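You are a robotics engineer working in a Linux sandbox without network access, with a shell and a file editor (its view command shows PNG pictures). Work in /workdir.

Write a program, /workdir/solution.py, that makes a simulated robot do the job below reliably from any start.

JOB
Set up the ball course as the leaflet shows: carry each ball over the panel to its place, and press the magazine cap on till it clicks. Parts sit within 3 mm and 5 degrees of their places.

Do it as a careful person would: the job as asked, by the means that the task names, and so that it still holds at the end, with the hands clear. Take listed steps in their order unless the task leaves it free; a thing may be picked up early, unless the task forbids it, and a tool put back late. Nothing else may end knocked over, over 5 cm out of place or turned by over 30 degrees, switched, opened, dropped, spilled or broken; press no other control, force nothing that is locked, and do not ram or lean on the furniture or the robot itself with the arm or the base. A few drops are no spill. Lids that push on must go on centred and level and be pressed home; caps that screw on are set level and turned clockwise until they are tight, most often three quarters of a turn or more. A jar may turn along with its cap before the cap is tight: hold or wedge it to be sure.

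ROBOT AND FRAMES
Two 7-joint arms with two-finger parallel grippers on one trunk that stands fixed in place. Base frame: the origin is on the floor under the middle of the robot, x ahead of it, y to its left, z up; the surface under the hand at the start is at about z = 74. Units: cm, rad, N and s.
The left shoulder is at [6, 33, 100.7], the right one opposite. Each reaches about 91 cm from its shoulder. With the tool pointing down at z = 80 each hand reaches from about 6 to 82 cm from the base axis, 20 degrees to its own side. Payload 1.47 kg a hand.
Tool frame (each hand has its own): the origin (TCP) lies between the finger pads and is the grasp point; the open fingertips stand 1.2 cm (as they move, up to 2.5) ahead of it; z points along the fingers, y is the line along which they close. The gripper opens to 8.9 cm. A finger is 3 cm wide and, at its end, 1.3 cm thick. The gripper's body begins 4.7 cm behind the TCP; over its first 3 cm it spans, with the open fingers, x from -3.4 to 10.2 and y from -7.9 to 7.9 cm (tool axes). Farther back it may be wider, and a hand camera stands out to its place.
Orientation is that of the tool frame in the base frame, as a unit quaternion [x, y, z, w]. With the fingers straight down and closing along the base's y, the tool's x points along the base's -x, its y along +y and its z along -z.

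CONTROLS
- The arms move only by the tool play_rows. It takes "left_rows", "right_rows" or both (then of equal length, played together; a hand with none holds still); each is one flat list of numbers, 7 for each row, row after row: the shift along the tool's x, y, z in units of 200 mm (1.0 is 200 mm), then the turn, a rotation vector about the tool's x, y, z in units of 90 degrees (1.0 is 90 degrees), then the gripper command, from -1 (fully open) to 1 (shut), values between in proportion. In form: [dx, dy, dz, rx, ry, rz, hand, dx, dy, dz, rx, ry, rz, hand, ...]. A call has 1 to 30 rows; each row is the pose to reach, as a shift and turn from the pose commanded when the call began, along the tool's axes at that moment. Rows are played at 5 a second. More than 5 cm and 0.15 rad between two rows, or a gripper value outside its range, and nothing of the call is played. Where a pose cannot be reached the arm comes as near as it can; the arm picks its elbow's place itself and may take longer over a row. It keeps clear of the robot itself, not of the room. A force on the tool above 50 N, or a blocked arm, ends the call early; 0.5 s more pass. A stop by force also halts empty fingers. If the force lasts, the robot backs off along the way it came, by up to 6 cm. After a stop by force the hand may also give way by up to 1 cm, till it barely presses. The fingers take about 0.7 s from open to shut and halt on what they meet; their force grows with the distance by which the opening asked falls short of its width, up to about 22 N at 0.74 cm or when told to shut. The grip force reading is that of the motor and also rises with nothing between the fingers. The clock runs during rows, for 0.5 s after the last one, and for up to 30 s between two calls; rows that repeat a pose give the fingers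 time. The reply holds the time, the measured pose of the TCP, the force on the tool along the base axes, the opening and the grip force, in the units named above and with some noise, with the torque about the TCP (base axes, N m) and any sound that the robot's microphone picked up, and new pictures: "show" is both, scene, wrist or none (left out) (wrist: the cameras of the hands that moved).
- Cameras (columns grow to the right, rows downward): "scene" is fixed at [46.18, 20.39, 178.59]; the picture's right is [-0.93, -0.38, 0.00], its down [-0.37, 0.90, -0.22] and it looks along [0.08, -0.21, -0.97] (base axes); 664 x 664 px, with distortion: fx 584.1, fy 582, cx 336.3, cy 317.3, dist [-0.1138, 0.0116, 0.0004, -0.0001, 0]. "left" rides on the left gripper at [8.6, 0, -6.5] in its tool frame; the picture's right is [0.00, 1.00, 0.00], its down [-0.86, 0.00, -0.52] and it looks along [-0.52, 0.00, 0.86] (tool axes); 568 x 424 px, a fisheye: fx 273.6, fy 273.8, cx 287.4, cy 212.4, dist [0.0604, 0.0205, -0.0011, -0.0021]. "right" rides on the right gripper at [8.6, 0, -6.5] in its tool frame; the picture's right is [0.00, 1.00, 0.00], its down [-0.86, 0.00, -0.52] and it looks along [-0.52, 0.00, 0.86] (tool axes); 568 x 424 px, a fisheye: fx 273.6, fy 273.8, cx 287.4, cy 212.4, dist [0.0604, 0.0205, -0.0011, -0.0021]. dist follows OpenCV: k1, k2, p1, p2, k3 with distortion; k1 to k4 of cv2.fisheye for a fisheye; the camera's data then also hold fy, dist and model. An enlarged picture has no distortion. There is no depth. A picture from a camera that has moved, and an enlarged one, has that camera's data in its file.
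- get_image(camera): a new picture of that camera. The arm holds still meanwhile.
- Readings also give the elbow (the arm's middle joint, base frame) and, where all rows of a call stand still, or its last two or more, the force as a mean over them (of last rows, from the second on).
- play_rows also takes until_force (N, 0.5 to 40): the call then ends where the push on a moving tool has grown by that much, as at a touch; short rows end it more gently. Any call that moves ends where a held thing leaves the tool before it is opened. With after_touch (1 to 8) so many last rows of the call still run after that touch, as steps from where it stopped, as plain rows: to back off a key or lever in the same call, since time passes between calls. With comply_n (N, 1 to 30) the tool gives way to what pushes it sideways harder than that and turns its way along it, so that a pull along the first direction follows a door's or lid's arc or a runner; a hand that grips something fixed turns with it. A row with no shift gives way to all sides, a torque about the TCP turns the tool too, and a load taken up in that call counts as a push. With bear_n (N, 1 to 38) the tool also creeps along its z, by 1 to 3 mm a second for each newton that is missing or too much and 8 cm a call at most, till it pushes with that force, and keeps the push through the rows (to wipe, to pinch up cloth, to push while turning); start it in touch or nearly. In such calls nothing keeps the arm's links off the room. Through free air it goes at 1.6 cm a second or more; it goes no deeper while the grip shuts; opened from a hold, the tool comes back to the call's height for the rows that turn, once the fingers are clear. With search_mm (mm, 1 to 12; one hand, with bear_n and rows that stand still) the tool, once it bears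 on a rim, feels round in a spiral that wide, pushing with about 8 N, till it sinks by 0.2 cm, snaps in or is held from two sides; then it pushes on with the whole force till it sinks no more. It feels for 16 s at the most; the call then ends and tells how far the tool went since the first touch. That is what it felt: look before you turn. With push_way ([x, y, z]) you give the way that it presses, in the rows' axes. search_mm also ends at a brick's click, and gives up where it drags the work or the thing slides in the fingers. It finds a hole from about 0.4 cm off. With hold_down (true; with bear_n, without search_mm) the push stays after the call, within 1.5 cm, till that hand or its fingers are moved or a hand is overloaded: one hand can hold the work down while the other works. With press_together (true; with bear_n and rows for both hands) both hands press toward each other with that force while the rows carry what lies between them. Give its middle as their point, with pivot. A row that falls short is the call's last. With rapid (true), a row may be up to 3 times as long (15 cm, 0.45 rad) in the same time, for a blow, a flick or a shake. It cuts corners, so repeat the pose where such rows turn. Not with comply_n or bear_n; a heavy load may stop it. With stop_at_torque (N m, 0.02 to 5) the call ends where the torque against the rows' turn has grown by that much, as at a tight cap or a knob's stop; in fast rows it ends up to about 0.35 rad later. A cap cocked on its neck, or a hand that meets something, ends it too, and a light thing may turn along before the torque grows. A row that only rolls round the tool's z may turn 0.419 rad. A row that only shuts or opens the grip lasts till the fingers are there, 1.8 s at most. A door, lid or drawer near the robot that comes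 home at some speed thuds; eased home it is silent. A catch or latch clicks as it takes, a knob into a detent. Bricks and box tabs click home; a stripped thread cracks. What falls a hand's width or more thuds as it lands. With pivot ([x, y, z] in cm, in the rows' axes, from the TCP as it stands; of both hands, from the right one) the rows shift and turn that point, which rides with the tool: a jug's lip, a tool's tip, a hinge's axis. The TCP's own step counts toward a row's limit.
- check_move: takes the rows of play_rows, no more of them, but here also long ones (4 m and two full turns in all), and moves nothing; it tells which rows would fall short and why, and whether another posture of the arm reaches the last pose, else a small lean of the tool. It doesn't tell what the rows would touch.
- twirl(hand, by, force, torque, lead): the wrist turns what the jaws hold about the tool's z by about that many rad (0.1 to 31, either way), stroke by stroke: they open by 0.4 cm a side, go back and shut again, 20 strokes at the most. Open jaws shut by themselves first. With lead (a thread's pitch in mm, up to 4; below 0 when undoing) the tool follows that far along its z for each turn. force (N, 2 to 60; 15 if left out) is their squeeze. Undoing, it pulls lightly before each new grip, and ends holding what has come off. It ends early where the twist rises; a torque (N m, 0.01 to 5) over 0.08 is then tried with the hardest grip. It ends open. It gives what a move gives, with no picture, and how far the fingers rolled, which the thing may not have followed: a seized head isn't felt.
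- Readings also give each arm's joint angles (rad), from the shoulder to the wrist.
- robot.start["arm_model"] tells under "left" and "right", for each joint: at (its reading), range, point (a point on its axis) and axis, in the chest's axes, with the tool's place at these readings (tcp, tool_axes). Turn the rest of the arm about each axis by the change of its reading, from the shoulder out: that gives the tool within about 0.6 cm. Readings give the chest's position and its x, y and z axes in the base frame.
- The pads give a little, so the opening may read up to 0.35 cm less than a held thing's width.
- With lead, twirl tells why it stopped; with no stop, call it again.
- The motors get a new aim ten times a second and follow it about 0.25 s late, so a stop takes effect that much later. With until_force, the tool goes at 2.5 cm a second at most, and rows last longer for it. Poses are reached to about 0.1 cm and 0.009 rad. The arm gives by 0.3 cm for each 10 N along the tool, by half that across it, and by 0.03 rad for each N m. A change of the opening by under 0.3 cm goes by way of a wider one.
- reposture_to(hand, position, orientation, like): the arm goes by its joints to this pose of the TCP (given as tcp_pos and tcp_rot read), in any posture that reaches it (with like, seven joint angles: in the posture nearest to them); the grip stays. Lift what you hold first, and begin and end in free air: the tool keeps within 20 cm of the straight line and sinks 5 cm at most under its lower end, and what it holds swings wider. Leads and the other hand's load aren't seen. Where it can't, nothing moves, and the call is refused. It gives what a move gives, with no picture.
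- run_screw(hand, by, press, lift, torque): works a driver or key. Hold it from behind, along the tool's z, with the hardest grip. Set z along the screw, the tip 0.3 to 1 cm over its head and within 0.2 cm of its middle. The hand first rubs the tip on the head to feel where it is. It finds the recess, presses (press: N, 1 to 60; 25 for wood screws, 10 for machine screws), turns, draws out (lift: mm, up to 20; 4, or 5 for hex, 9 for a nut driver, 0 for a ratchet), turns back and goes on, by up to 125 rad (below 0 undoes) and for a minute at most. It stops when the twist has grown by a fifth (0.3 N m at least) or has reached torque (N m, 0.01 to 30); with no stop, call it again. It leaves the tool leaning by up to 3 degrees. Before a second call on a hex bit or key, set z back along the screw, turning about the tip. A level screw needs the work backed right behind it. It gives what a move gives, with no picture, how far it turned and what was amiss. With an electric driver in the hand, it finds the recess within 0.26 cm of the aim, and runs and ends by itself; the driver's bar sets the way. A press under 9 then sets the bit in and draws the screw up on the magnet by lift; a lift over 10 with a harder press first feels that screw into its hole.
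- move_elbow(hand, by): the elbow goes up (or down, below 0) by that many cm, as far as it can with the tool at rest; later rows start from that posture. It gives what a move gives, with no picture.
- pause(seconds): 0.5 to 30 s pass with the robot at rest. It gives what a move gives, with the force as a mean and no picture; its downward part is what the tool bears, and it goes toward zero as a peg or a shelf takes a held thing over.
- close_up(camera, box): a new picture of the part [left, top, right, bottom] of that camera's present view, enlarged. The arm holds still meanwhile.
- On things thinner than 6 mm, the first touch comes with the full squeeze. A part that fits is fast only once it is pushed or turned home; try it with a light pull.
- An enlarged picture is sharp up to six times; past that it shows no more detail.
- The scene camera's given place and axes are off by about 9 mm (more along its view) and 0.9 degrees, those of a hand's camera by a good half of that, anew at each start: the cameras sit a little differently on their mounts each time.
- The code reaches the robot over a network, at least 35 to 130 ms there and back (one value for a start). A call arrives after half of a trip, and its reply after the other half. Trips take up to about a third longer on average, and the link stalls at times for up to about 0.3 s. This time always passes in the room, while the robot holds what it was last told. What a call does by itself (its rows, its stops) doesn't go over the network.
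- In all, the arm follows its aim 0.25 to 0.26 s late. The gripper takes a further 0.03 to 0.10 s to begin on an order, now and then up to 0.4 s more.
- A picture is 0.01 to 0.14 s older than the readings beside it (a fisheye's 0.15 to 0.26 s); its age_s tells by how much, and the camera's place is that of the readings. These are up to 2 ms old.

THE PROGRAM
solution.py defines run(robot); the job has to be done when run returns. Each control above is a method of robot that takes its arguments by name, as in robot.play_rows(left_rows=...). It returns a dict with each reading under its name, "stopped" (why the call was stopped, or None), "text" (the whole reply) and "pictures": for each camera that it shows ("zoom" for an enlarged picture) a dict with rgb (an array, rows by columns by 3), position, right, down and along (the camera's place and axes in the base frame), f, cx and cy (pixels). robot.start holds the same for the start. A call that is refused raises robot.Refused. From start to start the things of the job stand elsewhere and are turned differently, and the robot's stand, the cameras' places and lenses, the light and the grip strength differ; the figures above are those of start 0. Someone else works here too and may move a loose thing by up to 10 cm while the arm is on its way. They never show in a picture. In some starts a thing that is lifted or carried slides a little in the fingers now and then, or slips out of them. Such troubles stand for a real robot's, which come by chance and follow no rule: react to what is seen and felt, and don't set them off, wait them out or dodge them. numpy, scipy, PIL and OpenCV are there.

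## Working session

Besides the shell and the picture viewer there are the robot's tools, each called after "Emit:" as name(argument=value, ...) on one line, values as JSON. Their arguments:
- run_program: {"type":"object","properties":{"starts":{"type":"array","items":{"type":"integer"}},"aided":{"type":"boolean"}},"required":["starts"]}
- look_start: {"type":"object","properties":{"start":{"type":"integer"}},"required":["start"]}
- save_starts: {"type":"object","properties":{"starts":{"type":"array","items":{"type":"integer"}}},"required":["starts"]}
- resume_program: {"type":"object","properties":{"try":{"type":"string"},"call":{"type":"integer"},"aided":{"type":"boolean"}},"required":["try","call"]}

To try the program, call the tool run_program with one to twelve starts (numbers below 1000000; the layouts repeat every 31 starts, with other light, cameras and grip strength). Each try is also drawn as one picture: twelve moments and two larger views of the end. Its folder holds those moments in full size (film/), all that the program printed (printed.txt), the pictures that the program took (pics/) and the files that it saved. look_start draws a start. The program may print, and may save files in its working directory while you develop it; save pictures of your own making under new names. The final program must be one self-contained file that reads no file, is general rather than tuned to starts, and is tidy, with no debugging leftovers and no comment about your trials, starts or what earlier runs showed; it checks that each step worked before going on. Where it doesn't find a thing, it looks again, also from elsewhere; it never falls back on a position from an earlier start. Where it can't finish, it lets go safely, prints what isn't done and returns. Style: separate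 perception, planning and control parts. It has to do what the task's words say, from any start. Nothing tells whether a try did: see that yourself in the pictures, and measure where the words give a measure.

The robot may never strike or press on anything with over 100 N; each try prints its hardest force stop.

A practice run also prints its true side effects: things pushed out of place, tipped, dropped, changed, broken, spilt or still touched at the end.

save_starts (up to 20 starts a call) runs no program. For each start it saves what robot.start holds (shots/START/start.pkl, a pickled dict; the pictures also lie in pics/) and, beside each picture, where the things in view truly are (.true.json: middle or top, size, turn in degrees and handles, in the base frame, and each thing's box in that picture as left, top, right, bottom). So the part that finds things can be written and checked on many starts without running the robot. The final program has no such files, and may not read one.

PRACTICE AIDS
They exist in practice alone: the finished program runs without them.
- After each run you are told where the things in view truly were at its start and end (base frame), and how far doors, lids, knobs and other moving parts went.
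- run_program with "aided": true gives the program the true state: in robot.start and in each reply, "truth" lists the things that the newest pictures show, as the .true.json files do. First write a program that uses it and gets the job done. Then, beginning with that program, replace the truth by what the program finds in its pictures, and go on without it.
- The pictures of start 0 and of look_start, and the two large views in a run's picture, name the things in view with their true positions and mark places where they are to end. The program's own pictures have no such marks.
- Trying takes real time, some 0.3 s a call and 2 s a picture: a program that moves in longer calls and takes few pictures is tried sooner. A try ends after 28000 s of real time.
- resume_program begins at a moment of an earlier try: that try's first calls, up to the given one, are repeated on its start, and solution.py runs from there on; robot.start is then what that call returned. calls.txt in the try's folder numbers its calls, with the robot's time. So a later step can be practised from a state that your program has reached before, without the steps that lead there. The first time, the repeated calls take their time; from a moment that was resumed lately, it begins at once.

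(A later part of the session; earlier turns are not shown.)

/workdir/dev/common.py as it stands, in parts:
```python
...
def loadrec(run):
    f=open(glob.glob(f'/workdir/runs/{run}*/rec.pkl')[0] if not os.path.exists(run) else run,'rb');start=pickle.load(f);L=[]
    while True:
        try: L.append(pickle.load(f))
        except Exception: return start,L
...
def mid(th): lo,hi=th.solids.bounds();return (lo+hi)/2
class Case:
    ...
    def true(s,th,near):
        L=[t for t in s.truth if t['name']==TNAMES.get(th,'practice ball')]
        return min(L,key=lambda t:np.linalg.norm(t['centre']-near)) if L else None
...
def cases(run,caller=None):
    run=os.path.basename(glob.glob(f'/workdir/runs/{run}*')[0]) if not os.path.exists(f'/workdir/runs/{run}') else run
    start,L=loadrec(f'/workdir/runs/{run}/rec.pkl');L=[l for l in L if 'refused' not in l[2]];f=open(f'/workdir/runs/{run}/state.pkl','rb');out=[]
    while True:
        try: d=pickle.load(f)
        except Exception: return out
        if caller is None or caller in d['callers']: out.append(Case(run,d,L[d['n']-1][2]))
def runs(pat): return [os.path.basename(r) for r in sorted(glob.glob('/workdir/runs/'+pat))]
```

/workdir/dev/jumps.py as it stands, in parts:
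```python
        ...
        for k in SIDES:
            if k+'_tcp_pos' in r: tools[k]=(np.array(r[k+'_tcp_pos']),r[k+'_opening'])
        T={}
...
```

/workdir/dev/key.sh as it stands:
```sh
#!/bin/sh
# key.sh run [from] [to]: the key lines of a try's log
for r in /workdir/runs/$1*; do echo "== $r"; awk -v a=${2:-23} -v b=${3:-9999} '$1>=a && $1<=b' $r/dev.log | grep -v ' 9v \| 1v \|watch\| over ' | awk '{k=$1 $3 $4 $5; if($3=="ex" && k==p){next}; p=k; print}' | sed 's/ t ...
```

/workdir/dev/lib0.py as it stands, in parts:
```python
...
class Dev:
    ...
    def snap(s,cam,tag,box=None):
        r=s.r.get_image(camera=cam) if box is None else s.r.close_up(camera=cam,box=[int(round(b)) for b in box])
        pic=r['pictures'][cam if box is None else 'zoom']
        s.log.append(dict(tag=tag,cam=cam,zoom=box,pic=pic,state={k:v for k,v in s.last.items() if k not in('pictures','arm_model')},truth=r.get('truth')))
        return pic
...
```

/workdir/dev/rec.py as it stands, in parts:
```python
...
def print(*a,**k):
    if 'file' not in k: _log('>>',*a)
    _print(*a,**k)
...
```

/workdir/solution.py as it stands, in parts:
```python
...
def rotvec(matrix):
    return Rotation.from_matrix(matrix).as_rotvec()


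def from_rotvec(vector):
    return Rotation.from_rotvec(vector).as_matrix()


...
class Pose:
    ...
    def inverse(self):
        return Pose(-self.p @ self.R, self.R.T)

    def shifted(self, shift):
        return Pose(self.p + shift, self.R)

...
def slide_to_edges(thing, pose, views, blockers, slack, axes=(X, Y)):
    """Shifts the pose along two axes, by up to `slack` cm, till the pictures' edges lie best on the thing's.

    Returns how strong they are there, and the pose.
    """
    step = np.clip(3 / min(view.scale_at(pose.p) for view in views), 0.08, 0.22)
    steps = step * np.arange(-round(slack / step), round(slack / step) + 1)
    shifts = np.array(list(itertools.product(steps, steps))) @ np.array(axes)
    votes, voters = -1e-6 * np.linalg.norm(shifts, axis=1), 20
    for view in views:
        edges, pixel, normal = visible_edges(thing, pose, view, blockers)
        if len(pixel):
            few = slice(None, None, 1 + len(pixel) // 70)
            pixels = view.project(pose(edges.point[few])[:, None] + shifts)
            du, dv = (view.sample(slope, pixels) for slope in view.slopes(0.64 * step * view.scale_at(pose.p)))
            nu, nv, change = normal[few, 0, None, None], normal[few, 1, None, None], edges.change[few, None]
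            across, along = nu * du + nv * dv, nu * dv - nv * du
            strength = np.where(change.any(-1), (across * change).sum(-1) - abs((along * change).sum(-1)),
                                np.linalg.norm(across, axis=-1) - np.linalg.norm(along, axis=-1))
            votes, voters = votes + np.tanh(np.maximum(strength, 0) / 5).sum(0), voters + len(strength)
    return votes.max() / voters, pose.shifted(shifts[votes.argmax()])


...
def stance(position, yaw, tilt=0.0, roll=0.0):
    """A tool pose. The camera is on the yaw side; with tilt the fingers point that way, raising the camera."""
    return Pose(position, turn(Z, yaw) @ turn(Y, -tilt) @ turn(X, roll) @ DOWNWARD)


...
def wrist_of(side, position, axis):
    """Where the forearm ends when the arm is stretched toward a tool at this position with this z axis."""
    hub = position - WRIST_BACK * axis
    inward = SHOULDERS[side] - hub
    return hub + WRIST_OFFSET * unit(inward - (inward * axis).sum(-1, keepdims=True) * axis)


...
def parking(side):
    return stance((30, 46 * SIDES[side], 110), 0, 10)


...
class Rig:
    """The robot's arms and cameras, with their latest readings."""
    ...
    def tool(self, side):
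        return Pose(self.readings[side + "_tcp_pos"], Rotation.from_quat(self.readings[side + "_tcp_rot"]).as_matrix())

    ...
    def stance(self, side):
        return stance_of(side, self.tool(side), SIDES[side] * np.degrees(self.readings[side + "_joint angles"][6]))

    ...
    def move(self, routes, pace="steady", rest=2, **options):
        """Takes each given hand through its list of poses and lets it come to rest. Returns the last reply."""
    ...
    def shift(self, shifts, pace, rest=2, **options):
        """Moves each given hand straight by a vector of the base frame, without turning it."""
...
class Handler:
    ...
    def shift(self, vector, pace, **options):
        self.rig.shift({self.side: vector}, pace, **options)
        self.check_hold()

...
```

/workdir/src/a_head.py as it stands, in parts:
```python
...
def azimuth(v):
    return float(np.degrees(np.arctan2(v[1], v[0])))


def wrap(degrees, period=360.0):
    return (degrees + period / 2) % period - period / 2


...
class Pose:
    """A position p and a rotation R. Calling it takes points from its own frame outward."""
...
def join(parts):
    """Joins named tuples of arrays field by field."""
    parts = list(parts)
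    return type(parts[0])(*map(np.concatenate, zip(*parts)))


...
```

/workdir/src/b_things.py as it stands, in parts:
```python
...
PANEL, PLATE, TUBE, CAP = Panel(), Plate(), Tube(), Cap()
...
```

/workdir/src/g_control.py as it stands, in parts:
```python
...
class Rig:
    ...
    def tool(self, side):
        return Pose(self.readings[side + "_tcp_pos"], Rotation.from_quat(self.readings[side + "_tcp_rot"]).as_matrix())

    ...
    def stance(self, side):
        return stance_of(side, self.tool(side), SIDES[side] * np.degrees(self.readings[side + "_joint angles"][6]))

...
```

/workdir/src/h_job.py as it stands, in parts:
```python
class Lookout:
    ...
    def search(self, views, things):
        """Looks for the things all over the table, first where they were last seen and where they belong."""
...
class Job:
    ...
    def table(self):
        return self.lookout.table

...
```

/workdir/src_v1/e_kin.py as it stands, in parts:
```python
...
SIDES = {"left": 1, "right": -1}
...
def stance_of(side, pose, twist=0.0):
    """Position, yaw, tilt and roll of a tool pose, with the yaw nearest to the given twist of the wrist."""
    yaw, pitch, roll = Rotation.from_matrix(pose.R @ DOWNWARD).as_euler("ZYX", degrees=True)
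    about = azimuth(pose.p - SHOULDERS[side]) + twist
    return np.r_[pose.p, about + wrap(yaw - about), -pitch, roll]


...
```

```bash
cd /workdir/dev; cat > _a.py <<'E'
from common import *
start,L=loadrec('016_start115')
print(start['arm_model']['left']['range'],start['arm_model']['right']['range'],start['arm_model']['left']['at'])
for run in runs('01[56]*'):
    start,L=loadrec(run)
    L=[l for l in L if 'refused' not in l[2]]
    out=[];state={'left':'','right':''}
    for n,(name,k,r) in enumerate(L,1):
        if name!='play_rows': continue
        for s in SIDES:
            q=np.array(r[s+'_joint angles'])
            st=('W' if q[5]<0 else '')+('S' if abs(q[0])>2.0 else '')+('T' if abs(q[2])>2.0 else '')+('F' if abs(q[4])>2.0 else '')
            if st!=state[s]:
                P=Pose(r[s+'_tcp_pos'],Rotation.from_quat(r[s+'_tcp_rot']).as_matrix())
                out.append('%d%s:%s'%(n,s[0],st or 'ok')+(' '+str(stance_of(s,P)[3:5].round().astype(int).tolist()).replace(' ','') if st and not state[s] else ''));state[s]=st
        for l in r['text'].split('\n'):
            if 'out of reach' in l: out.append('%d%s!%s'%(n,l[0],re.search(r'row \d+: ([^;(]*)',l).group(1)[:22].replace(' at its end','').strip()))
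    print(run[4:],' '.join(out))
E
python3 _a.py
```

```text
[[-3.05433, 3.05433], [-2.02458, 2.05949], [-3.05433, 3.05433], [-0.05236, 3.15905], [-3.05433, 3.05433], [-1.65806, 3.10669], [-3.05433, 3.05433]] [[-3.05433, 3.05433], [-2.02458, 2.05949], [-3.05433, 3.05433], [-0.05236, 3.15905], [-3.05433, 3.05433], [-1.65806, 3.10669], [-3.05433, 3.05433]] [0.66864, -0.35221, -0.27175, 2.15234, -0.09547, 1.33064, -2.70578]
start100 18l:ST [-95,35] 32l:ok 47l:ST [0,10] 59l:S 76l:ok 93l:ST [0,10] 129l:ok 151l:ST [0,10] 161l:T 179l:ok 199l:ST [0,10] 204r:W [0,25] 206r:ok 232l:T 235l:ST 240r:S [107,35] 242l:T 242r:ok 244l:ok 246l:ST [0,10]
start101 15l:T [40,35] 18l:ST 31l:ok 53r:W [60,71] 67l:ST [0,10] 68r:ok 120l:ok 141l:ST [0,10] 150l:T 172l:ok 188l:T [0,10] 231l:ok 233l:ST [0,10]
start118 15r:ST [0,10] 21l:ST [0,10] 30r:W 31l:ok 45r:S 48l:ST [0,10] 49r:ok 57l:ok 112l:ST [0,10] 129l:T 136l:ST 144l:ok 215l:ST [0,10] 249l:T 255l:ST 259l:T 259r:ST [0,10] 261l:ST
start93 15r:ST [0,10] 21l:ST [0,10] 23r:T 31r:ST 32l:ok 35r:T 37r:ST 46r:ok 86l:ST [0,10] 107l:T 114l:ST 154l:WT 170l:ok 174l:W [0,30] 177l:ok 178l:ST [-30,30] 193l:ok 239l:ST [-107,35]
start95 2r:ST [23,28] 9r:T 12r:ST 21l:ST [0,10] 23l:ok 31r:ok 44r:ST [0,10] 54r:ok 89l:T [0,0] 92l:ok 108l:T [-20,6] 110l:ok 119l:S [0,0] 126l:ok 141l:T [-60,0] 162l:ST 169l:T 186l:ok 226r:ST [0,10] 228l:S [-107,35] 230l:ok
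start97 15r:ST [0,10] 21l:ST [0,10] 37r:S 39r:T 46r:ST 47l:ok 50r:T 55r:ST 62l:ST [0,10] 63r:T 64l:T 115r:ST 122r:T 124r:ST 126l:ok 130l:ST [0,10] 132r:T 141l:ok 154r:ok 213l:ST [0,10] 231r:ST [0,10] 232l:ok 241r:T 253r:ST 262r:ok 276l:ST [0,10] 286l:T 300l:ST 332r:ST [0,10] 333l:T 333r:T 339l:ST 339r:ST
start103 15r:ST [0,10] 18l:ST [-95,35] 23l:ok 27l:T [-98,1] 29l:ok 31l:T [0,0] 32r:ok 47r:ST [0,10] 48l:ST 57r:ok 68l:T 71l:ok 126l:S [0,0] 131l:ok 134r:W [30,61] 145r:ok 181l:W [-14,61] 196l:ok 240r:ST [107,35] 242r:ok
start107 15r:ST [0,10] 21l:ST [0,10] 23r:ok 41r:ST [0,10] 42l:T 52r:ok 76r:ST [0,10] 77l:ST 86l:T 87r:ok 100l:ok 103r:ST [0,10] 104l:T [-90,-10] 113l:ST 119l:ok 124r:ok 131r:ST [40,18] 138r:T 140r:ST 155r:T 157r:ST 167r:T 214r:ST 215l:W [-15,61] 229l:T 248l:ok 249r:T 258r:ST 272r:T 274r:ST
start108 15r:ST [0,10] 21l:ST [0,10] 23l:T 32l:ST 33r:ok 48r:ST [0,10] 57l:T 58r:ok 73r:ST [0,10] 82l:ST 91l:ok 93l:T [20,0] 101l:ST 108l:ok 140r:F 154r:ok 165r:ST [0,10] 166r:T 169r:ST 172r:T 174r:ST 178l:ST [-107,35] 182r:T 193r:ST 194r:T 200r:ST 210r:T 216r:WT 217r:T 222r:ST 223r:T 226r:ST
start109 100r:T [40,6] 109r:ST 117r:T 126r:ST 128r:T 130r:ST 132r:T 150r:ST 160r:T 201r:ok 236r:T [0,10] 245r:ok 247r:ST [0,10]
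start114 15r:ST [0,10] 21l:ST [0,10] 23l:T 33r:ok 47r:ST [0,10] 48l:ST 57l:ok 58r:ok 61l:T [-20,30] 69l:ok 107r:ST [0,10] 112l:T [0,0] 114l:ok 127l:S [50,0] 134l:ok 135r:TF 148r:ST 149l:ST [20,7] 157l:T 158r:T 174r:ST 175l:S 177l:ST 184r:T 199l:ok 200r:ok 240r:S [107,35] 242r:ok
start115 33r:F [60,71] 48r:WF 56r!joint 6, 7 57r!joint 6, 7 59l!the arm would meet the 73r:WTF 74r:WSTF 80r:WT 80r!joint 6, 7 82r:W 84l:S [28,35] 84r:WF 88l:ok 90l:S [-100,0] 100r:W 154r:WF 164r:W 180r:WF 181l!joint 1 183l!joint 1 184l!joint 1 186l!joint 1 187l!joint 1 188l:ok 193r:W 193r!joint 6, 7 196r!joint 6, 7 198r:WS 200l:S [52,35] 200r:WF 204l:ok 206r:WS 206r!joint 6, 7 208r!joint 6, 7 209r!joint 6, 7 211r!joint 6, 7 212r:WF 221r:W 221r!joint 6, 7 223r:WST 225r:WF 242r:W 242r!joint 6, 7 244r:WST 246r:WF
start116 1l:S [-180,0] 2l:ok 56r:W [45,71] 70r:ok 138r:ST [107,35] 142l:ST [-107,35] 146l:ok 155r:TF 167r:ST 168l:S [10,0] 170l:ok 176l:ST [-30,0] 177r:T 191r:ST 201r:T 216r:ST 234r:T 238r:ST 240r:T 242r:ST 250l:T 253l:ST
start117 15r:ST [0,10] 21l:ST [0,10] 23r:ok 27r:T [90,0] 32r:ok 33l:ok 123l:ST [0,10] 145l:ok 147l:T [-12,33] 150l:ST 157l:T 159l:ok 161l:ST [0,10] 181l:T 189l:ST 194l:T 197l:ST 199l:T 201l:WST 204l:T 207r:F [30,71] 221r:ok 222l:ST 231l:T 245l:ST 255l:T 269l:ST 305l:T 311l:ST 315l:T 315r:ST [0,10] 317l:ST
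start120 15r:ST [0,10] 23r:T 31r:ok 38r:T [0,0] 44r:ok 102l:ST [0,10] 113r!the arm would meet the 117l:T 117r:S [0,10] 119l:ok 121l:ST [0,10]
start121 125r:T [-52,35] 127r:ok 129r:ST [0,10] 133l:ST [0,10] 135r:ok 201l:S 213r:ST [0,10] 214l:ok 224r:T 240l:ST [0,10] 243r:ok 253l:T 269r:T [10,0] 271r:ok 287r:T [10,32] 289r:ok 291r:F [10,32] 295r:ok 303r:T [0,10] 312r:ok 314r:ST [0,10] 316l:ok 318l:ST [0,10]
start122 62r:F [59,71] 77r:ok 144r:S [107,35] 146r:ok 224l:T [-60,0] 242l:ok
start123 15r:ST [0,10] 21l:ST [0,10] 23l:ok 31l:ST [0,0] 32r:ok 48r:ST [0,10] 58r:ok 73r:ST [0,10] 74l:ok 76l:T [10,18] 82l:S 84l:ST 87l:S 88l:ok 115l:T [0,0] 117l:ok 119l:S [-10,0] 125l:ok 129l:S [-20,0] 131l:ST 133l:ok 135l:S [-10,0] 136r:TF 147r:ST 156l:T 157r:T 171r:ST 172l:ST 181l:T 182r:ok 193l:S 196l:ok 233r:ST [0,10] 234r:T 237r:ST 240r:T 242r:ST 246l:ST [-107,35] 248l:ok
```

```bash
cd /workdir; cat > dev/e7.py <<'E'

np.set_printoptions(suppress=True,precision=2,linewidth=200)
def run(robot):
    T=lambda r,s:Pose(r[s+'_tcp_pos'],Rotation.from_quat(r[s+'_tcp_rot']).as_matrix())
    R=dict(robot.start)
    def rows(s,poses):
        inv=T(R,s).inverse()
        return [float(v) for p in poses for q in [inv@p] for v in (*q.p/20,*rotvec(q.R)/(np.pi/2),-1)]
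    def check(s,poses):
        try:
            r=robot.check_move(**{s+'_rows':rows(s,poses)});print('CHECK',s,{k:v for k,v in r.items() if k!='pictures'})
        except robot.Refused as e: print('REFUSED',e)
    def rep(s,p,like):
        t=R['clock']
        try:
            r=robot.reposture_to(hand=s,position=[float(v) for v in p.p],orientation=[float(v) for v in Rotation.from_matrix(p.R).as_quat()],like=like)
            R.update(r);print('REP',s,round(r['clock']-t,1),r['stopped'],r[s+'_joint angles'],r[s+'_elbow'],stance_of(s,T(r,s)).round(1),r['text'].split('\n')[-3:])
        except robot.Refused as e: print('REFUSED',e)
    print(list(R))
    path=[stance((60.3,-6.2,91),0),stance((60.3,-6.2,77),0),stance((60.3,-6.2,93),0),stance((51,17,93),-30)]
    check('left',path)
    check('right',path)
    like=[0,0.2,0,1.8,0,1.2,0]
    rep('right',parking('right'),like)
    check('right',path)
    p=T(R,'left')
    rep('left',p.shifted((-12,5,14)),like)
    check('left',path)
    rep('left',parking('left'),like)
    check('left',path)
    rep('left',stance((40,22,110),0,10),like)
    rep('left',stance((40,22,110),100,10),like)
    rep('left',stance((40,22,110),-130,10),like)
E
cat src/[a-g]_*.py dev/e7.py > solution.py; sed -n 178,184p runs/016_start115/calls.txt
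```

```text
178 337.0 s close_up
179 337.1 s close_up
180 364.2 s play_rows
181 365.8 s play_rows
182 365.8 s get_image
183 366.9 s play_rows
184 367.9 s play_rows
```

Emit:
resume_program(try="016_start115", call=181, aided=true)

```text
start 115: the program ran to its end; ended at 365 s after 11 calls; force stops 0; side effects: none; picture: runs/017_start115/film.png
truly, at the start (base frame, cm): magazine tube middle [62.0, 22.5, 80.1], turned 61.0 degrees; tall ball stand middle [47.3, 39.2, 79.4], turned 13.0 degrees; short ball stand middle [63.9, 13.4, 77.4], turned -23.0 degrees; hurdle plate middle [35.7, 10.2, 79.0], turned -100.0 degrees; practice ball middle [60.4, -6.3, 75.9], turned 99.0 degrees; practice ball middle [39.8, -0.4, 75.9], turned -167.0 degrees; practice ball middle [31.6, -6.0, 75.9], turned 148.0 degrees; practice ball middle [53.9, -39.9, 75.9], turned -135.0 degrees; practice ball middle [31.5, -13.3, 75.9], turned 116.0 degrees; magazine cap middle [62.3, 3.5, 74.9], turned 147.0 degrees; parts rack middle [37.0, 17.1, 75.3], turned -100.0 degrees; ball rack middle [46.5, -23.5, 74.5], turned -90.0 degrees; leaflet middle [80.4, 14.5, 87.3], turned -89.0 degrees
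truly, at the end (base frame, cm): magazine tube middle [63.0, 21.6, 80.1], turned 61.0 degrees; tall ball stand middle [47.3, 39.2, 79.4], turned 13.0 degrees; short ball stand middle [32.5, 41.1, 77.4], turned 37.0 degrees; hurdle plate middle [30.7, 4.7, 75.6], turned -98.0 degrees; practice ball middle [60.4, -6.3, 75.9], turned 99.0 degrees; practice ball middle [39.8, -0.4, 75.9], turned -167.0 degrees; practice ball middle [31.6, -6.0, 75.9], turned 148.0 degrees; practice ball middle [53.9, -39.9, 75.9], turned -135.0 degrees; practice ball middle [31.5, -13.3, 75.9], turned 116.0 degrees; magazine cap middle [62.3, 3.5, 74.9], turned 147.0 degrees; parts rack middle [37.0, 17.1, 75.3], turned -100.0 degrees
66] [ 30.   46.  110.   -0.1  10.2   0. ] ['right_elbow: [-1.92, -20.3, 126.55]', 'chest position: [0.01, 0.0, 100.71]', 'chest axes: [[1.0, 0.0001, -0.0001], [-0.0001, 1.0, 0.0], [0.0001, 0.0, 1.0]]']
CHECK left {'stopped': None, 'text': 'every row is in reach', 'every row is in reach': '', 'truth': [{'name': 'magazine tube', 'centre': [63.0, 21.6, 80.1], 'size': [4.7, 4.7, 12.2], 'yaw': 61.0, 'tilt': 0, 'foot_top_z': [74.0, 86.2]}, {'name': 'tall ball stand', 'centre': [47.3, 39.2, 79.4], 'size': [4.2, 4.2, 10.8], 'yaw': 13.0, 'tilt': 0, 'foot_top_z': [74.0, 84.8]}, {'name': 'short ball stand', 'centre': [32.5, 41.1, 77.4], 'size': [4.2, 4.2, 6.8], 'yaw': 37.0, 'tilt': 0, 'foot_top_z': [74.0, 80.8]}, {'name': 'hurdle plate', 'centre': [30.7, 4.7, 75.6], 'size': [12.0, 0.6, 8.5], 'yaw': -98.0, 'tilt': 108, 'foot_top_z': [74.0, 77.1]}, {'name': 'practice ball', 'centre': [60.4, -6.3, 75.9], 'size': [3.8, 3.8, 3.8], 'yaw': 99.0, 'tilt': 0, 'foot_top_z': [74.0, 77.8]}, {'name': 'practice ball', 'centre': [39.8, -0.4, 75.9], 'size': [3.8, 3.8, 3.8], 'yaw': -167.0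, 'tilt': 0, 'foot_top_z': [74.0, 77.8]}, {'name': 'practice ball', 'centre': [31.6, -6.0, 75.9], 'size': [3.8, 3.8, 3.8], 'yaw': 148.0, 'tilt': 0, 'foot_top_z': [74.0, 77.8]}, {'name': 'practice ball', 'centre': [53.9, -39.9, 75.9], 'size': [3.8, 3.8, 3.8], 'yaw': -135.0, 'tilt': 0, 'foot_top_z': [74.0, 77.8]}, {'name': 'practice ball', 'centre': [31.5, -13.3, 75.9], 'size': [3.8, 3.8, 3.8], 'yaw': 116.0, 'tilt': 0, 'foot_top_z': [74.0, 77.8]}, {'name': 'magazine cap', 'centre': [62.3, 3.5, 74.9], 'size': [5.5, 5.5, 1.8], 'yaw': 147.0, 'tilt': 0, 'foot_top_z': [74.0, 75.8]}]}
REP left 2.7 None [0.318, -0.543, 0.023, 2.206, -0.047, 1.316, 0.347] [-4.1, 35.97, 128.57] [ 40.   22.1 110.    0.   10.    0. ] ['right_elbow: [-1.92, -20.3, 126.55]', 'chest position: [0.0, 0.0, 100.71]', 'chest axes: [[1.0, 0.0, 0.0], [0.0, 1.0, 0.0], [0.0, 0.0, 1.0]]']
REP left 2.6 None [-1.285, -1.061, 0.92, 1.923, 0.644, 1.866, 1.316] [3.32, 8.85, 117.81] [ 40.   22.1 110.  100.   10.1  -0.1] ['right_elbow: [-1.92, -20.3, 126.55]', 'chest position: [0.01, 0.0, 100.71]', 'chest axes: [[1.0, 0.0, 0.0], [0.0, 1.0, 0.0], [0.0, 0.0, 1.0]]']
REP left 4.1 None [1.635, -0.806, -0.916, 1.974, -0.445, 1.684, -1.438] [11.43, 51.69, 123.34] [  40.    22.   110.  -129.9    9.7   -0.1] ['right_elbow: [-1.92, -20.3, 126.55]', 'chest position: [0.0, 0.0, 100.71]', 'chest axes: [[1.0, -0.0001, 0.0], [0.0001, 1.0, 0.0], [0.0, 0.0, 1.0]]']
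```

```bash
cd /workdir; sed "s/, 'truth'.*//" runs/017_start115/printed.txt | cut -c1-420 | sed "s/\['right_elbow.*//"
```

```text
['stopped', 'text', 'clock', 'left_tcp_pos', 'left_tcp_rot', 'left_ft_force', 'left_mean force', 'left_torque', 'left_opening', 'left_gripper_force', 'left_joint angles', 'left_elbow', 'right_tcp_pos', 'right_tcp_rot', 'right_ft_force', 'right_mean force', 'right_torque', 'right_opening', 'right_gripper_force', 'right_joint angles', 'right_elbow', "left joints allow a turn about the tool's z of", 'chest position', 'c
CHECK left {'stopped': None, 'text': 'left hand would fall short: row 1, 2, 3 (row 1: joint 1 at its end (1 is at the shoulder); short by 6.1 cm and 0.087 rad; another posture of the arm reaches the last pose)', 'left hand would fall short': 'row 1, 2, 3 (row 1: joint 1 at its end (1 is at the shoulder); short by 6.1 cm and 0.087 rad; another posture of the arm reaches the last pose)'
CHECK right {'stopped': None, 'text': 'right hand would fall short: row 1, 2, 3, 4 (row 1: joint 6, 7 at its end (1 is at the shoulder); short by 6.0 cm and 0.087 rad; no clear posture reaches the last pose from here; it does with the tool turned by [0.07, -0.262, 0.0] rad about the base axes)', 'right hand would fall short': 'row 1, 2, 3, 4 (row 1: joint 6, 7 at its end (1 is at the shoulder); short by 6.0 cm and 0.
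REFUSED it found no way there; nothing moved
CHECK right {'stopped': None, 'text': 'right hand would fall short: row 1, 2, 3, 4 (row 1: joint 6, 7 at its end (1 is at the shoulder); short by 6.0 cm and 0.087 rad; no clear posture reaches the last pose from here; it does with the tool turned by [0.07, -0.262, 0.0] rad about the base axes)', 'right hand would fall short': 'row 1, 2, 3, 4 (row 1: joint 6, 7 at its end (1 is at the shoulder); short by 6.0 cm and 0.
REP left 3.5 None [0.63, 0.099, -0.3, 1.628, -0.192, 1.257, 0.609] [13.52, 29.55, 129.48] [ 58.8  18.9 109.2  12.5  14.5   5.4] 
CHECK left {'stopped': None, 'text': 'every row is in reach', 'every row is in reach': ''
REP left 2.2 None [-0.562, -0.829, -0.01, 2.37, 0.087, 1.45, -0.574] [-9.42, 23.42, 124.66] [ 30.   46.  110.   -0.1  10.2   0. ] 
CHECK left {'stopped': None, 'text': 'every row is in reach', 'every row is in reach': ''
REP left 2.7 None [0.318, -0.543, 0.023, 2.206, -0.047, 1.316, 0.347] [-4.1, 35.97, 128.57] [ 40.   22.1 110.    0.   10.    0. ] 
REP left 2.6 None [-1.285, -1.061, 0.92, 1.923, 0.644, 1.866, 1.316] [3.32, 8.85, 117.81] [ 40.   22.1 110.  100.   10.1  -0.1] 
REP left 4.1 None [1.635, -0.806, -0.916, 1.974, -0.445, 1.684, -1.438] [11.43, 51.69, 123.34] [  40.    22.   110.  -129.9    9.7   -0.1] 
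```

```bash
cd /workdir; cat > dev/e8.py <<'E'

np.set_printoptions(suppress=True,precision=2,linewidth=200)
def run(robot):
    rig=Rig(robot);R=rig.readings
    def tool_at(side,q):
        m=robot.start['arm_model'][side]
        pose=Pose(m['tcp'],np.transpose(m['tool_axes']))
        for point,axis,change in reversed(list(zip(np.array(m['point']),np.array(m['axis']),np.array(q)-m['at']))):
            T=from_rotvec(change*axis);pose=Pose(point-T@point,T)@pose
        return pose.shifted(R['chest position'])
    def rep(s,p,like):
        t=R['clock']
        try:
            r=robot.reposture_to(hand=s,position=[float(v) for v in p.p],orientation=[float(v) for v in Rotation.from_matrix(p.R).as_quat()],like=[float(v) for v in like])
            R.update(r);print('  REP',round(r['clock']-t,1),r['stopped'],np.array(r[s+'_joint angles']),np.array(r[s+'_elbow']).round());return True
        except robot.Refused as e: print('  REFUSED',e)
    rig.shift({s:(112-rig.tool(s).p[2])*Z for s in SIDES},'quick')
    rig.move({s:[parking(s)] for s in SIDES},'quick')
    for s in ('right',):
        print(tool_at(s,R[s+'_joint angles']).p,rig.tool(s).p)
        home=[0,0,0,1.7,0,0.1,0];S=tool_at(s,home);print('stretched',stance_of(s,S))
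        for a,b in ((0,3),(0,-3),(3,0),(-3,0),(3,3),(-3,3)):
            print('flip',a,b)
            rig.move({s:[S]},'quick')
            rep(s,S,home)
            q=[a,0.1 if a else 0,-a,1.7,b,-0.15 if b else 0.1,-b]
            rep(s,tool_at(s,q),q)
            rig.move({s:[parking(s)]},'quick');print('  parked',np.array(R[s+'_joint angles']),stance_of(s,rig.tool(s)).round())
            if not rep(s,S,home):
                rig.move({s:[S]},'quick');print('  stretched',np.array(R[s+'_joint angles']),stance_of(s,rig.tool(s)).round())
                rep(s,S,home)
            rig.move({s:[stance((45,-10,95),20,0)]},'quick');print('  at work',np.array(R[s+'_joint angles']))
            rig.move({s:[stance((45,-20,110),20,0)]},'quick')
E
cat src/[a-g]_*.py dev/e8.py > solution.py
```

```text
(no output)
```

Emit:
run_program(starts=[115], aided=true)

```text
start 115: the program ran to its end; ended at 117 s after 45 calls; force stops 0; side effects: none; picture: runs/018_start115/film.png
truly, at the start (base frame, cm): magazine tube middle [62.0, 22.5, 80.1], turned 61.0 degrees; tall ball stand middle [47.3, 39.2, 79.4], turned 13.0 degrees; short ball stand middle [63.9, 13.4, 77.4], turned -23.0 degrees; hurdle plate middle [35.7, 10.2, 79.0], turned -100.0 degrees; practice ball middle [60.4, -6.3, 75.9], turned 99.0 degrees; practice ball middle [39.8, -0.4, 75.9], turned -167.0 degrees; practice ball middle [31.6, -6.0, 75.9], turned 148.0 degrees; practice ball middle [53.9, -39.9, 75.9], turned -135.0 degrees; practice ball middle [31.5, -13.3, 75.9], turned 116.0 degrees; magazine cap middle [62.3, 3.5, 74.9], turned 147.0 degrees; parts rack middle [37.0, 17.1, 75.3], turned -100.0 degrees; ball rack middle [46.5, -23.5, 74.5], turned -90.0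 degrees; leaflet middle [80.4, 14.5, 87.3], turned -89.0 degrees
truly, at the end (base frame, cm): magazine tube middle [62.0, 22.5, 80.1], turned 61.0 degrees; tall ball stand middle [47.3, 39.2, 79.4], turned 13.0 degrees; short ball stand middle [63.9, 13.4, 77.4], turned -23.0 degrees; hurdle plate middle [35.7, 10.2, 79.0], turned -100.0 degrees; practice ball middle [60.4, -6.3, 75.9], turned 99.0 degrees; practice ball middle [39.8, -0.4, 75.9], turned -167.0 degrees; practice ball middle [31.6, -6.0, 75.9], turned 148.0 degrees; practice ball middle [53.9, -39.9, 75.9], turned -135.0 degrees; practice ball middle [31.5, -13.3, 75.9], turned 116.0 degrees; magazine cap middle [62.3, 3.5, 74.9], turned 147.0 degrees; ball rack middle [46.5, -23.5, 74.5], turned -90.0 degrees
[ 30.   -46.1  109.98] [ 30.03 -46.12 110.01]
stretched [ 71.97 -33.01 135.07  -0.02  76.88   0.  ]
flip 0 3
  REP 0.9 None [ 0.1  -0.   -0.1   1.7   0.01  0.1  -0.01] [ 11. -33. 130.]
  REP 4.1 None [ 0.09  0.   -0.07  1.71  2.86 -0.15 -2.85] [ 11. -33. 130.]
  parked [ 1.14 -0.84 -0.8   2.01  2.5  -1.59 -2.73] [ 30. -46. 110.  -0.  10.   0.]
  REP 4.1 None [-0.11  0.    0.11  1.7   0.    0.1   0.  ] [ 11. -33. 130.]
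  at work [ 0.23 -0.03  0.3   2.13  0.    1.04  0.18]
flip 0 -3
  REP 0.8 None [-0.02  0.    0.02  1.7   0.02  0.1  -0.02] [ 11. -33. 130.]
  REP 4.1 None [-0.01  0.   -0.02  1.7  -2.86 -0.15  2.86] [ 11. -33. 130.]
  parked [-0.72 -0.29  0.1   1.95 -3.01 -1.35  2.5 ] [ 30. -46. 110.  -0.  10.   0.]
  REP 4.1 None [-0.06  0.    0.06  1.7  -0.02  0.1   0.02] [ 11. -33. 130.]
  at work [ 0.18 -0.04  0.34  2.13  0.02  1.04  0.16]
flip 3 0
  REP 0.8 None [-0.06  0.    0.06  1.7  -0.01  0.1   0.02] [ 11. -33. 130.]
  REP 3.9 None [ 2.79  0.11 -2.79  1.7   0.08  0.1  -0.07] [  8. -32. 130.]
  parked [ 2.09  0.87 -2.88  2.35  0.34  1.53 -0.86] [ 30. -46. 110.  -0.  10.   0.]
  REP 4.0 None [ 0.2   0.   -0.2   1.7  -0.01  0.09  0.01] [ 11. -33. 130.]
  at work [ 0.41 -0.05  0.13  2.15  0.01  1.04  0.18]
flip -3 0
  REP 1.0 None [ 0.16  0.   -0.16  1.7  -0.    0.09  0.  ] [ 11. -33. 130.]
  REP 4.2 None [-2.78  0.11  2.79  1.7  -0.09  0.1   0.07] [  9. -34. 130.]
  parked [-2.62  1.1   2.6   2.33 -0.52  1.64  0.12] [ 30. -46. 110.   0.  10.  -0.]
  REP 3.8 None [-0.39 -0.    0.38  1.7  -0.01  0.11  0.01] [ 11. -33. 130.]
  at work [-0.12 -0.05  0.64  2.14  0.03  1.04  0.16]
flip 3 3
  REP 1.3 None [-0.36  0.    0.36  1.7  -0.    0.09  0.01] [ 12. -33. 130.]
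  REP 4.6 None [ 2.92  0.11 -2.87  1.73  2.69 -0.14 -2.67] [  8. -32. 130.]
  parked [ 1.75  0.98 -2.72  2.33  0.5   1.65 -1.06] [ 30. -46. 110.  -0.  10.  -0.]
  REP 4.3 None [ 0.61  0.   -0.61  1.7   0.01  0.1  -0.01] [ 11. -33. 130.]
  at work [ 0.78 -0.04 -0.24  2.13 -0.01  1.04  0.19]
flip -3 3
  REP 1.5 None [ 0.57  0.   -0.57  1.7   0.02  0.11 -0.02] [ 11. -33. 130.]
  REP 4.8 None [-3.06  0.1   3.05  1.7   3.   -0.15 -2.99] [  8. -33. 130.]
  parked [-2.08  0.77  2.33  2.    2.55 -1.54 -2.82] [ 30. -46. 110.   0.  10.  -0.]
  REP 4.6 None [-0.13 -0.    0.13  1.7   0.01  0.1  -0.01] [ 11. -33. 130.]
  at work [ 0.12 -0.04  0.41  2.14  0.01  1.04  0.18]
```

```bash
cd /workdir/dev; cat > tries.py <<'E'
import glob,re,sys
for f in sorted(glob.glob('/workdir/runs/%s*/dev.log'%sys.argv[1])):
    out=[];th=None;n=0;last=None
    for l in open(f):
        m=re.search(r'PLAN (.*?) (left|right|NONE)|CLEAR (\w+)',l)
        if m:
            if th and n>1: out.append('%s x%d'%(th,n))
            th=m.group(1) or 'clear';n=0
            if m.group(3): out.append('CLEAR '+m.group(3))
        if 'touch' in l or 'changed by as much' in l: n+=1
        elif 'call play_rows' in l and 'stopped' in l: out.append('%s:%s'%(l.split()[0],l.split('):')[-1].strip()[:28]))
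        if '>>' in l and 'real' not in l and 'set up' not in l: out.append('%s:%s'%(l.split()[0],l.split('>>')[1].strip()[:70].replace('Setback: the ','')))
        if 'MOVED' in l: out.append(l.strip())
        last=l
    print(f.split('/')[-2][4:],last.split()[1]+'s','|',' | '.join(out))
E
python3 tries.py '01[56]'; cd ..; dev/key.sh 016_start121 100 135 | cut -c1-140
```

```text
start100 412s | 
start101 401s | tall stand x2
start118 443s | CLEAR cap
start93 415s | 
start95 386s | 
start97 547s | CLEAR orange | 61:hurdle plate does not show between the fingers. | hurdle plate x8
start103 465s | 
start107 444s | CLEAR white | hurdle plate x2
start108 425s | 162:the held thing left the tool | 162:short stand slipped out of the fingers. | 189:short stand slid in the fingers. | 218:short stand slid in the fingers. | 238:Giving up: the short stand could not be put in its place. | 238:Not in place: short stand, tall stand, orange ball, green ball
start109 435s | 
start114 401s | 
start115 499s | CLEAR short | 57:arm fell short of a pose. | hurdle plate x6 | 184:arm fell short of a pose. | 209:arm fell short of a pose. | 230:Setback: no hand can take the black ball to its place. | 251:Giving up: the black ball could not be put in its place. | 251:Not in place: black ball, white ball, red ball, cap, short stand, tall
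start116 441s | 126:cap could not be made out from above.
start117 531s | hurdle plate x7 | 141:Setback: no hand can take the white ball to its place.
start120 228s | 56:the held thing left the tool | 56:tube slipped out of the fingers. | 84:the held thing left the tool | 84:tube slipped out of the fingers. | 103:tube was not found. | 122:Giving up: the tube could not be put in its place. | 122:Not in place: tube, black ball, white ball, red ball, cap, short stand
start121 592s | hurdle plate x2 | 64:the held thing left the tool | 64:tube slipped out of the fingers. | 113:the force on the tool passed | 113:Setback: stopped in row 3 (right hand): the force on the tool passed i
start122 459s | hurdle plate x2 | 132:cap could not be made out from above.
start123 486s | 
== /workdir/runs/016_start121
103 211 call  row 7 (left hand): touch
105 211 ex tube 2vz 0.54 0.73 [-0.4 1. -0.1] [3. 5. -0.] at [50.49 6.6 77.62] TERR [0.2 0.9 0.2] t0
105 211 grip [-0.16 -0.07 11.16] [-0.8 -0.1 0.1] [2. -6. 0.] open 4.58
109 216 ex tube 2vz 0.76 1.07 [0.3 -0.3 -1. ] [-1. -7. -0.] at [50.52 6.57 77.52] TERR [0.1 0.7 -0.8] t0
109 216 PLAN black ball right 4.9 gap 0.48 [35. -13. 77. 130. 18. 0.] [51. 7. 93. 40. 0. -0.]
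113 235 call  row 3 (right hand): the force on the tool passed its limit at 50 N (the reading
113 235 >> Setback: stopped in row 3 (right hand): the force on the tool passed its limit at 50 N (the readings are from after the stop); th
118 243 peek white {'white': 1.0}
134 260 PLAN black ball right 5.0 gap 0.46 [35. -13. 77. 130. 18. 0.] [51. 7. 93. 40. 0. -0.]
```

```bash
cd /workdir; for r in 016_start117 015_start97; do awk '$1>=23 && $1<=150' runs/$r/dev.log | grep "ex hurdle plate [12]vz\|touch\|changed by\|PLAN hurdle\|PLAN tube" | awk '/PLAN tube/{exit} {k=$1 $3 $4 $5; if($3=="ex" && k==p){next}; p=k; print}' | sed 's/ the force on the tool changed by as much.*/ touch/; s/  */ /g; s/\[ /[/g; s/play_rows None stopped in//; s/hurdle plate//' | cut -c1-125 | head -26; done; cd dev; cat > _a.py <<'E'
from common import *
start,L=loadrec('016_start121')
L=[l for l in L if 'refused' not in l[2]]
for n in range(110,118):
    name,k,r=L[n-1]
    if name!='play_rows': continue
    s='right';P=Pose(r[s+'_tcp_pos'],Rotation.from_quat(r[s+'_tcp_rot']).as_matrix())
    print(n,list(k),stance_of(s,P).round(1),r[s+'_joint angles'],r[s+'_elbow'],r[s+'_ft_force'],r[s+'_torque'],r['stopped'])
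for n in range(135,141):
    name,k,r=L[n-1]
    if name!='play_rows': continue
    s='right';P=Pose(r[s+'_tcp_pos'],Rotation.from_quat(r[s+'_tcp_rot']).as_matrix())
    print(n,list(k),stance_of(s,P).round(1),r[s+'_joint angles'],r[s+'_elbow'],r[s+'_ft_force'],r[s+'_torque'],r['stopped'])
for t in L[111][2]['truth']: print(t['name'],t['centre'],t['tilt'])
E
python3 _a.py
```

```text
 26 59 ex  1vz 0.91 0.90 [0.6 -0.3 -0.4] [8. -3. -3.] at [35.96 4.67 74.76] TERR [-0.5 0.3 0.1] t0
 31 66 ex  1vz 0.95 0.83 [-0.4 -0.9 -0.8] [-10. 0. -1.] at [36.03 4.41 77.68] TERR [-1. -0.8 -0.7] t0
 35 75 ex  2vz 0.85 0.49 [0.7 -1. 0.4] [-12. -10. 15.] at [55.53 0.02 84. ] TERR [-0.6 -0.2 -0.5] t0
 37 81 call  row 10 (right hand): touch
 39 81 ex  2vz 0.92 0.75 [-0.5 -1.1 0.4] [-12. 9. 13.] at [55.6 0.08 81.28] TERR [-0.3 -0.3 0.2] t3
 42 83 ex  2vz 0.89 0.49 [-0.1 -1.3 -0.2] [-16. -2. 11.] at [55.6 0.01 82.99] TERR [-0.4 -0.9 -0.6] t3
 47 92 call  row 16 (right hand): touch
 49 92 ex  2vz 0.85 0.74 [-0.5 -0.8 0.3] [-13. 13. 11.] at [55.43 0.08 81.33] TERR [-0.3 -0.2 -0.3] t3
 52 95 ex  2vz 0.90 0.50 [-0.1 -1.5 -0.1] [-16. -2. 12.] at [55.3 -0.05 82.97] TERR [-0.5 -0.5 0.2] t3
 57 104 call  row 13 (right hand): touch
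 59 104 ex  2vz 0.91 0.74 [-0. -0.9 0.1] [-9. 9. 12.] at [55.51 -0.03 81.25] TERR [-0.6 -0.5 -0. ] t4
 62 106 ex  2vz 0.89 0.47 [-0.4 -1.4 -0.1] [-15. 1. 7.] at [55.24 0.12 83.03] TERR [-0.1 -0.8 -0.3] t3
 64 113 call  row 22 (right hand): touch
 66 113 ex  2vz 0.85 0.73 [-0.1 -1.4 0.2] [-20. -3. 9.] at [55.77 -0.11 80.55] TERR [0.2 -0.5 -0.1] t4
 69 116 ex  2vz 0.86 0.52 [-0. -1.3 -0.5] [-18. -1. 9.] at [55.74 -0.13 82.96] TERR [-0.1 -0.9 -0.1] t4
 74 124 call  row 11 (right hand): touch
 76 124 ex  2vz 0.95 0.74 [0.1 -0.9 0.4] [-9. 2. 11.] at [55.66 0.28 81.35] TERR [-0.2 -0.8 -0.1] t4
 79 127 ex  2vz 0.89 0.48 [0.3 -1.3 -0. ] [-13. -1. 13.] at [55.63 0.34 83.05] TERR [-0.6 -1.1 -0.1] t4
 82 134 call  row 14 (right hand): touch
 84 134 ex  2vz 0.94 0.74 [-0.9 -0.9 -0.1] [-10. 10. 10.] at [55.42 0.01 81.37] TERR [-0.7 -0.9 0.1] t4
 87 136 ex  2vz 0.87 0.53 [0.3 -1.4 -0. ] [-16. -3. 10.] at [55.2 0.07 83.06] TERR [-0.6 -1. -0. ] t3
 92 149 call  row 8 (right hand): touch
 94 149 ex  2vz 0.90 0.63 [0. -1.6 0.2] [-22. 1. 13.] at [55.56 -0.08 76.99] TERR [-0.6 -0.7 -0.6] t1
 98 154 ex  2vz 0.97 0.65 [-0.1 0.2 -0. ] [-14. 2. -4.] at [55.56 -0.06 76.99] TERR [-0.5 0. 0.4] t0
 35 73 call  row 9 (right hand): touch
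 38 76 PLAN  right 0.7 gap 2.00 [45. -1. 83. 86. 10. 0.] [65. 0. 85. -0. 10. -0.]
 42 82 ex  1vz 0.98 0.86 [-0.2 0.2 -0.3] [11. -4. 1.] at [45.5 -1.19 74.77] TERR [-0.2 -0.3 0.2] t0
 49 97 ex  2vz 0.39 0.31 [0.9 -0.8 -9.1] [-4. 11. 8.] at [65.46 0.1 82.54] TERR [-0.1 0.1 18.9] t1
 55 109 call  row 6 (right hand): touch
 56 111 call  row 6 (right hand): touch
 58 111 ex  2vz 0.26 0.36 [-1.3 -0. 11.4] [6. 24. 6.] at [65.38 0.11 80.06] TERR [-0.2 -0.1 30.1] t1
 61 113 ex  2vz 0.24 0.39 [0.4 -0. 0.3] [0. -13. 3.] at [65.48 0.04 83. ] TERR [-0.9 -0.8 30.5] t1
 66 125 ex  2vz 0.29 0.33 [0.2 0.5 -0.6] [20. 6. 16.] at [45.51 -1.1 79.45] TERR [0.5 -1. 30. ] t1
 71 132 call  row 4 (right hand): touch
 73 132 ex  2vz 0.29 0.36 [-2.6 -1.2 2.5] [-11. 23. -16.] at [45.55 -0.99 78.13] TERR [0.1 -0.7 33.6] t0
 76 134 ex  2vz 0.27 0.35 [-0.9 -0.7 -0.3] [-23. 6. -16.] at [45.45 -1.08 78.63] TERR [-0.6 -0.6 32.7] t0
 81 141 call  row 5 (right hand): touch
 83 141 ex  2vz 0.34 0.38 [0.8 -0.4 -3. ] [-22. -5. 3.] at [45.93 -0.96 77.78] TERR [0.1 0.4 29.2] t1
 86 143 ex  2vz 0.25 0.37 [-0.4 0.9 -1.1] [18. 2. 0.] at [45.93 -0.89 78.6 ] TERR [0.2 0.5 28.3] t1
 91 150 call  row 5 (right hand): touch
 93 150 ex  2vz 0.35 0.39 [0.2 -0.5 -0.2] [-13. 1. 10.] at [45.63 -1.27 77.61] TERR [0.7 0.4 27.5] t1
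 96 152 ex  2vz 0.25 0.28 [-0.1 -0.1 0.2] [4. 1. -4.] at [45.57 -1.4 78.68] TERR [0.1 -0. 28.2] t1
 98 155 call  row 5 (right hand): touch
100 155 ex  2vz 0.29 0.27 [-0.1 0. -0.2] [-3. -2. -4.] at [45.71 -0.96 77.63] TERR [0.6 0.3 27.6] t1
103 158 ex  2vz 0.26 0.21 [-0.1 0.1 -0.2] [3. 1. -1.] at [45.66 -1.05 78.69] TERR [0.1 0.2 28.2] t1
106 162 call  row 4 (right hand): touch
108 162 ex  2vz 0.34 0.37 [0.5 -0.4 0.8] [-4. -4. 0.] at [45.54 -0.91 77.69] TERR [0.1 0.6 28.3] t1
111 164 ex  2vz 0.24 0.29 [-0.7 0.3 0.8] [2. 5. -4.] at [45.43 -0.95 78.77] TERR [0.1 0. 30.1] t0
112 167 call  row 4 (right hand): touch
131 191 PLAN  right 0.6 gap 2.00 [45. -1. 83. 86. 10. 0.] [65. 0. 85. -0. 10. -0.]
110 ['left_rows', 'rapid'] [ 44.8 -15.7  91.8  74.6  71.3   0.2] [1.491, -1.122, -1.536, 2.731, 0.449, 0.253, -1.89] [9.04, -59.29, 113.73] [0.4, -0.7, 0.3] [0.02, -0.03, -0.01] None
111 ['right_rows', 'rapid'] [ 34.6 -13.3  90.7 130.   18.    0. ] [1.44, -0.496, -0.967, 2.524, -0.112, 0.969, -1.658] [8.48, -44.92, 128.07] [-0.1, -0.3, 1.0] [-0.02, 0.0, -0.01] None
113 ['right_rows'] [ 34.3 -13.3  86.  130.2  18.4   0.8] [1.534, -0.387, -1.093, 2.583, -0.042, 0.829, -1.754] [10.44, -42.0, 128.63] [0.1, 0.3, 0.0] [0.02, 0.03, -0.03] stopped in row 3 (right hand): the force on the tool passed its limit at 50 N (the readings are from after the stop); the commanded pose is now the measured one
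114 ['right_rows'] [ 34.3 -13.2  86.1 130.2  18.4   0.5] [1.532, -0.389, -1.091, 2.583, -0.044, 0.827, -1.754] [10.4, -42.24, 128.87] [0.0, -0.5, 0.5] [0.0, 0.04, -0.06] None
115 ['right_rows'] [ 34.2 -13.2  89.  130.2  18.4   0.5] [1.461, -0.461, -0.995, 2.55, -0.086, 0.923, -1.691] [8.95, -43.8, 127.97] [0.1, -0.7, 0.1] [0.01, -0.02, -0.05] None
116 ['right_rows', 'rapid'] [ 30.  -46.  110.1  -0.1  10.2  -0.3] [0.124, -0.935, -0.386, 2.356, -0.29, 1.503, -0.145] [-14.45, -37.38, 121.96] [-0.1, -0.5, 0.0] [0.01, 0.0, 0.0] None
117 ['left_rows', 'rapid'] [ 30.  -46.  110.1   0.   10.2  -0.3] [0.124, -0.937, -0.386, 2.356, -0.29, 1.503, -0.145] [-14.45, -37.38, 121.96] [-0.6, 0.5, 0.6] [0.0, 0.03, 0.0] None
135 ['right_rows', 'rapid'] [ 35.  -13.5  90.2 129.6  18.1  -0. ] [-1.196, 1.332, 1.88, 2.442, -0.92, 1.405, -0.998] [21.0, -57.14, 109.03] [0.8, 0.9, -0.6] [0.02, -0.02, 0.0] None
137 ['right_rows'] [ 34.8 -13.4  81.6 130.   18.    0. ] [-1.19, 1.363, 1.632, 2.517, -1.133, 1.26, -1.007] [21.32, -57.87, 107.02] [-1.1, 0.1, -0.7] [0.02, -0.02, -0.01] None
139 ['right_rows', 'until_force'] [ 34.4 -13.4  77.4 130.   18.    0. ] [-1.169, 1.367, 1.497, 2.536, -1.244, 1.18, -0.997] [22.09, -57.46, 106.37] [0.0, 1.5, 0.2] [0.02, -0.01, 0.02] None
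140 ['right_rows'] [ 34.6 -13.4  77.4 129.9  18.1  -0.1] [-1.171, 1.382, 1.501, 2.529, -1.25, 1.194, -0.998] [22.05, -57.24, 105.53] [0.1, -0.6, 0.2] [0.03, -0.01, -0.03] None
magazine tube [50.5, 6.5, 83.7] 0
tall ball stand [30.5, -11.7, 79.4] 0
short ball stand [49.4, 32.1, 77.4] 0
hurdle plate [50.5, -5.0, 81.2] 0
practice ball [34.3, -13.1, 75.9] 103
practice ball [40.3, -9.0, 75.9] 0
practice ball [68.2, -26.6, 75.9] 0
practice ball [38.9, -16.0, 75.9] 39
practice ball [30.1, -30.4, 75.9] 0
magazine cap [61.6, -5.2, 74.9] 0
ball rack [46.5, -33.5, 74.5] 0
parts rack [35.9, 11.4, 75.3] 0
```

```bash
cd /workdir/dev; cat > _a.py <<'E'
from common import *
for run in runs('01[56]*'):
    C=cases(run,'measure_grip')
    if not C: continue
    panel=C[0].table.panel
    rows={}
    for c in C:
        if c.thing is None or c.d['camera']!=c.side: continue
        tool=Pose(*c.d['tools'][c.side][0])
        t=c.true(c.thing,(tool@c.grip)(mid(c.thing)))
        if t is None: continue
        g=tool.inverse()(t['centre'])
        if c.thing is PLATE and np.hypot(*(tool.p-panel.p)[:2])<3: rows.setdefault(('plate',c.side),[]).append((g[1]*10,tool.R[1,1],wrap(t['yaw']-azimuth(tool.R[:,0]),180)))
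        elif c.thing is not PLATE: rows.setdefault(('other',c.side),[]).append((g[1]*10,))
    print(run[4:],'panel',panel.p[:2],round(azimuth(panel.R[:,0]),2),' '.join('%s %s n%d %s'%(k[0],k[1][0],len(v),np.mean(v,0)) for k,v in sorted(rows.items(),reverse=True)))
E
python3 _a.py
```

```text
start100 panel [55.51 -5.02] -0.07 plate r n2 [ 0.1 -1.  -0. ] other r n8 [-0.1] other l n5 [-0.15]
start101 panel [55.51 -4.98] 0.01 plate r n2 [ 0.17 -1.    0.22] other r n9 [0.14] other l n4 [0.32]
start118 panel [65.5   0.01] -0.0 plate r n2 [ 0.14 -1.    0.22] other r n10 [-0.07] other l n6 [-0.24]
start93 panel [65.49  0.02] 0.11 plate r n2 [-0.39 -1.    0.21] other r n3 [0.04] other l n10 [-0.09]
start95 panel [60.49  5.03] 0.01 plate l n2 [-0.02 -1.   -0.44] other r n3 [0.32] other l n10 [-0.11]
start97 panel [65.49  0.03] -0.04 plate r n5 [ 0.42 -1.    0.13] other r n6 [0.08] other l n8 [0.01]
start103 panel [60.51  5.02] 0.01 plate l n2 [-0.07 -1.   -0.  ] other r n9 [-0.17] other l n13 [-0.06]
start107 panel [60.51  5.04] 0.01 plate l n4 [ 0.1  -1.   -0.02] other r n11 [0.12] other l n13 [0.2]
start108 panel [65.51  5.02] 0.01 plate l n2 [-0.01 -1.    0.23] other r n5 [0.13] other l n10 [0.21]
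start109 panel [55.5   0.01] -0.05 plate r n2 [ 0.07 -1.   -0.11] other r n11 [0.05] other l n11 [0.]
start114 panel [60.5   5.02] -0.02 plate l n2 [-0.04 -1.    0.06] other r n8 [-0.21] other l n14 [-0.07]
start115 panel [50.5  5. ] 0.0 plate l n12 [-0.13 -1.   -0.15] other l n6 [0.13]
start116 panel [65.51 10.02] 0.02 plate l n2 [ 0.18 -1.   -0.06] other r n6 [0.12] other l n16 [0.24]
start117 panel [55.54  0.04] -0.03 plate r n14 [-0.08 -1.    0.11] other r n11 [-0.] other l n11 [-0.08]
start120 panel [55.52  5.03] 0.11 plate r n2 [ 0.27 -1.   -0.06] other l n2 [0.03]
start121 panel [50.51 -4.98] -0.03 plate r n4 [ 0.14 -1.   -0.03] other r n16 [0.01] other l n7 [0.04]
start122 panel [50.51  0.01] -0.03 plate l n4 [ 0.21 -1.    0.02] other r n11 [-0.09] other l n11 [-0.07]
start123 panel [65.51  5.  ] -0.0 plate l n2 [ 0.1  -1.   -0.29] other r n6 [-0.04] other l n16 [0.23]
```

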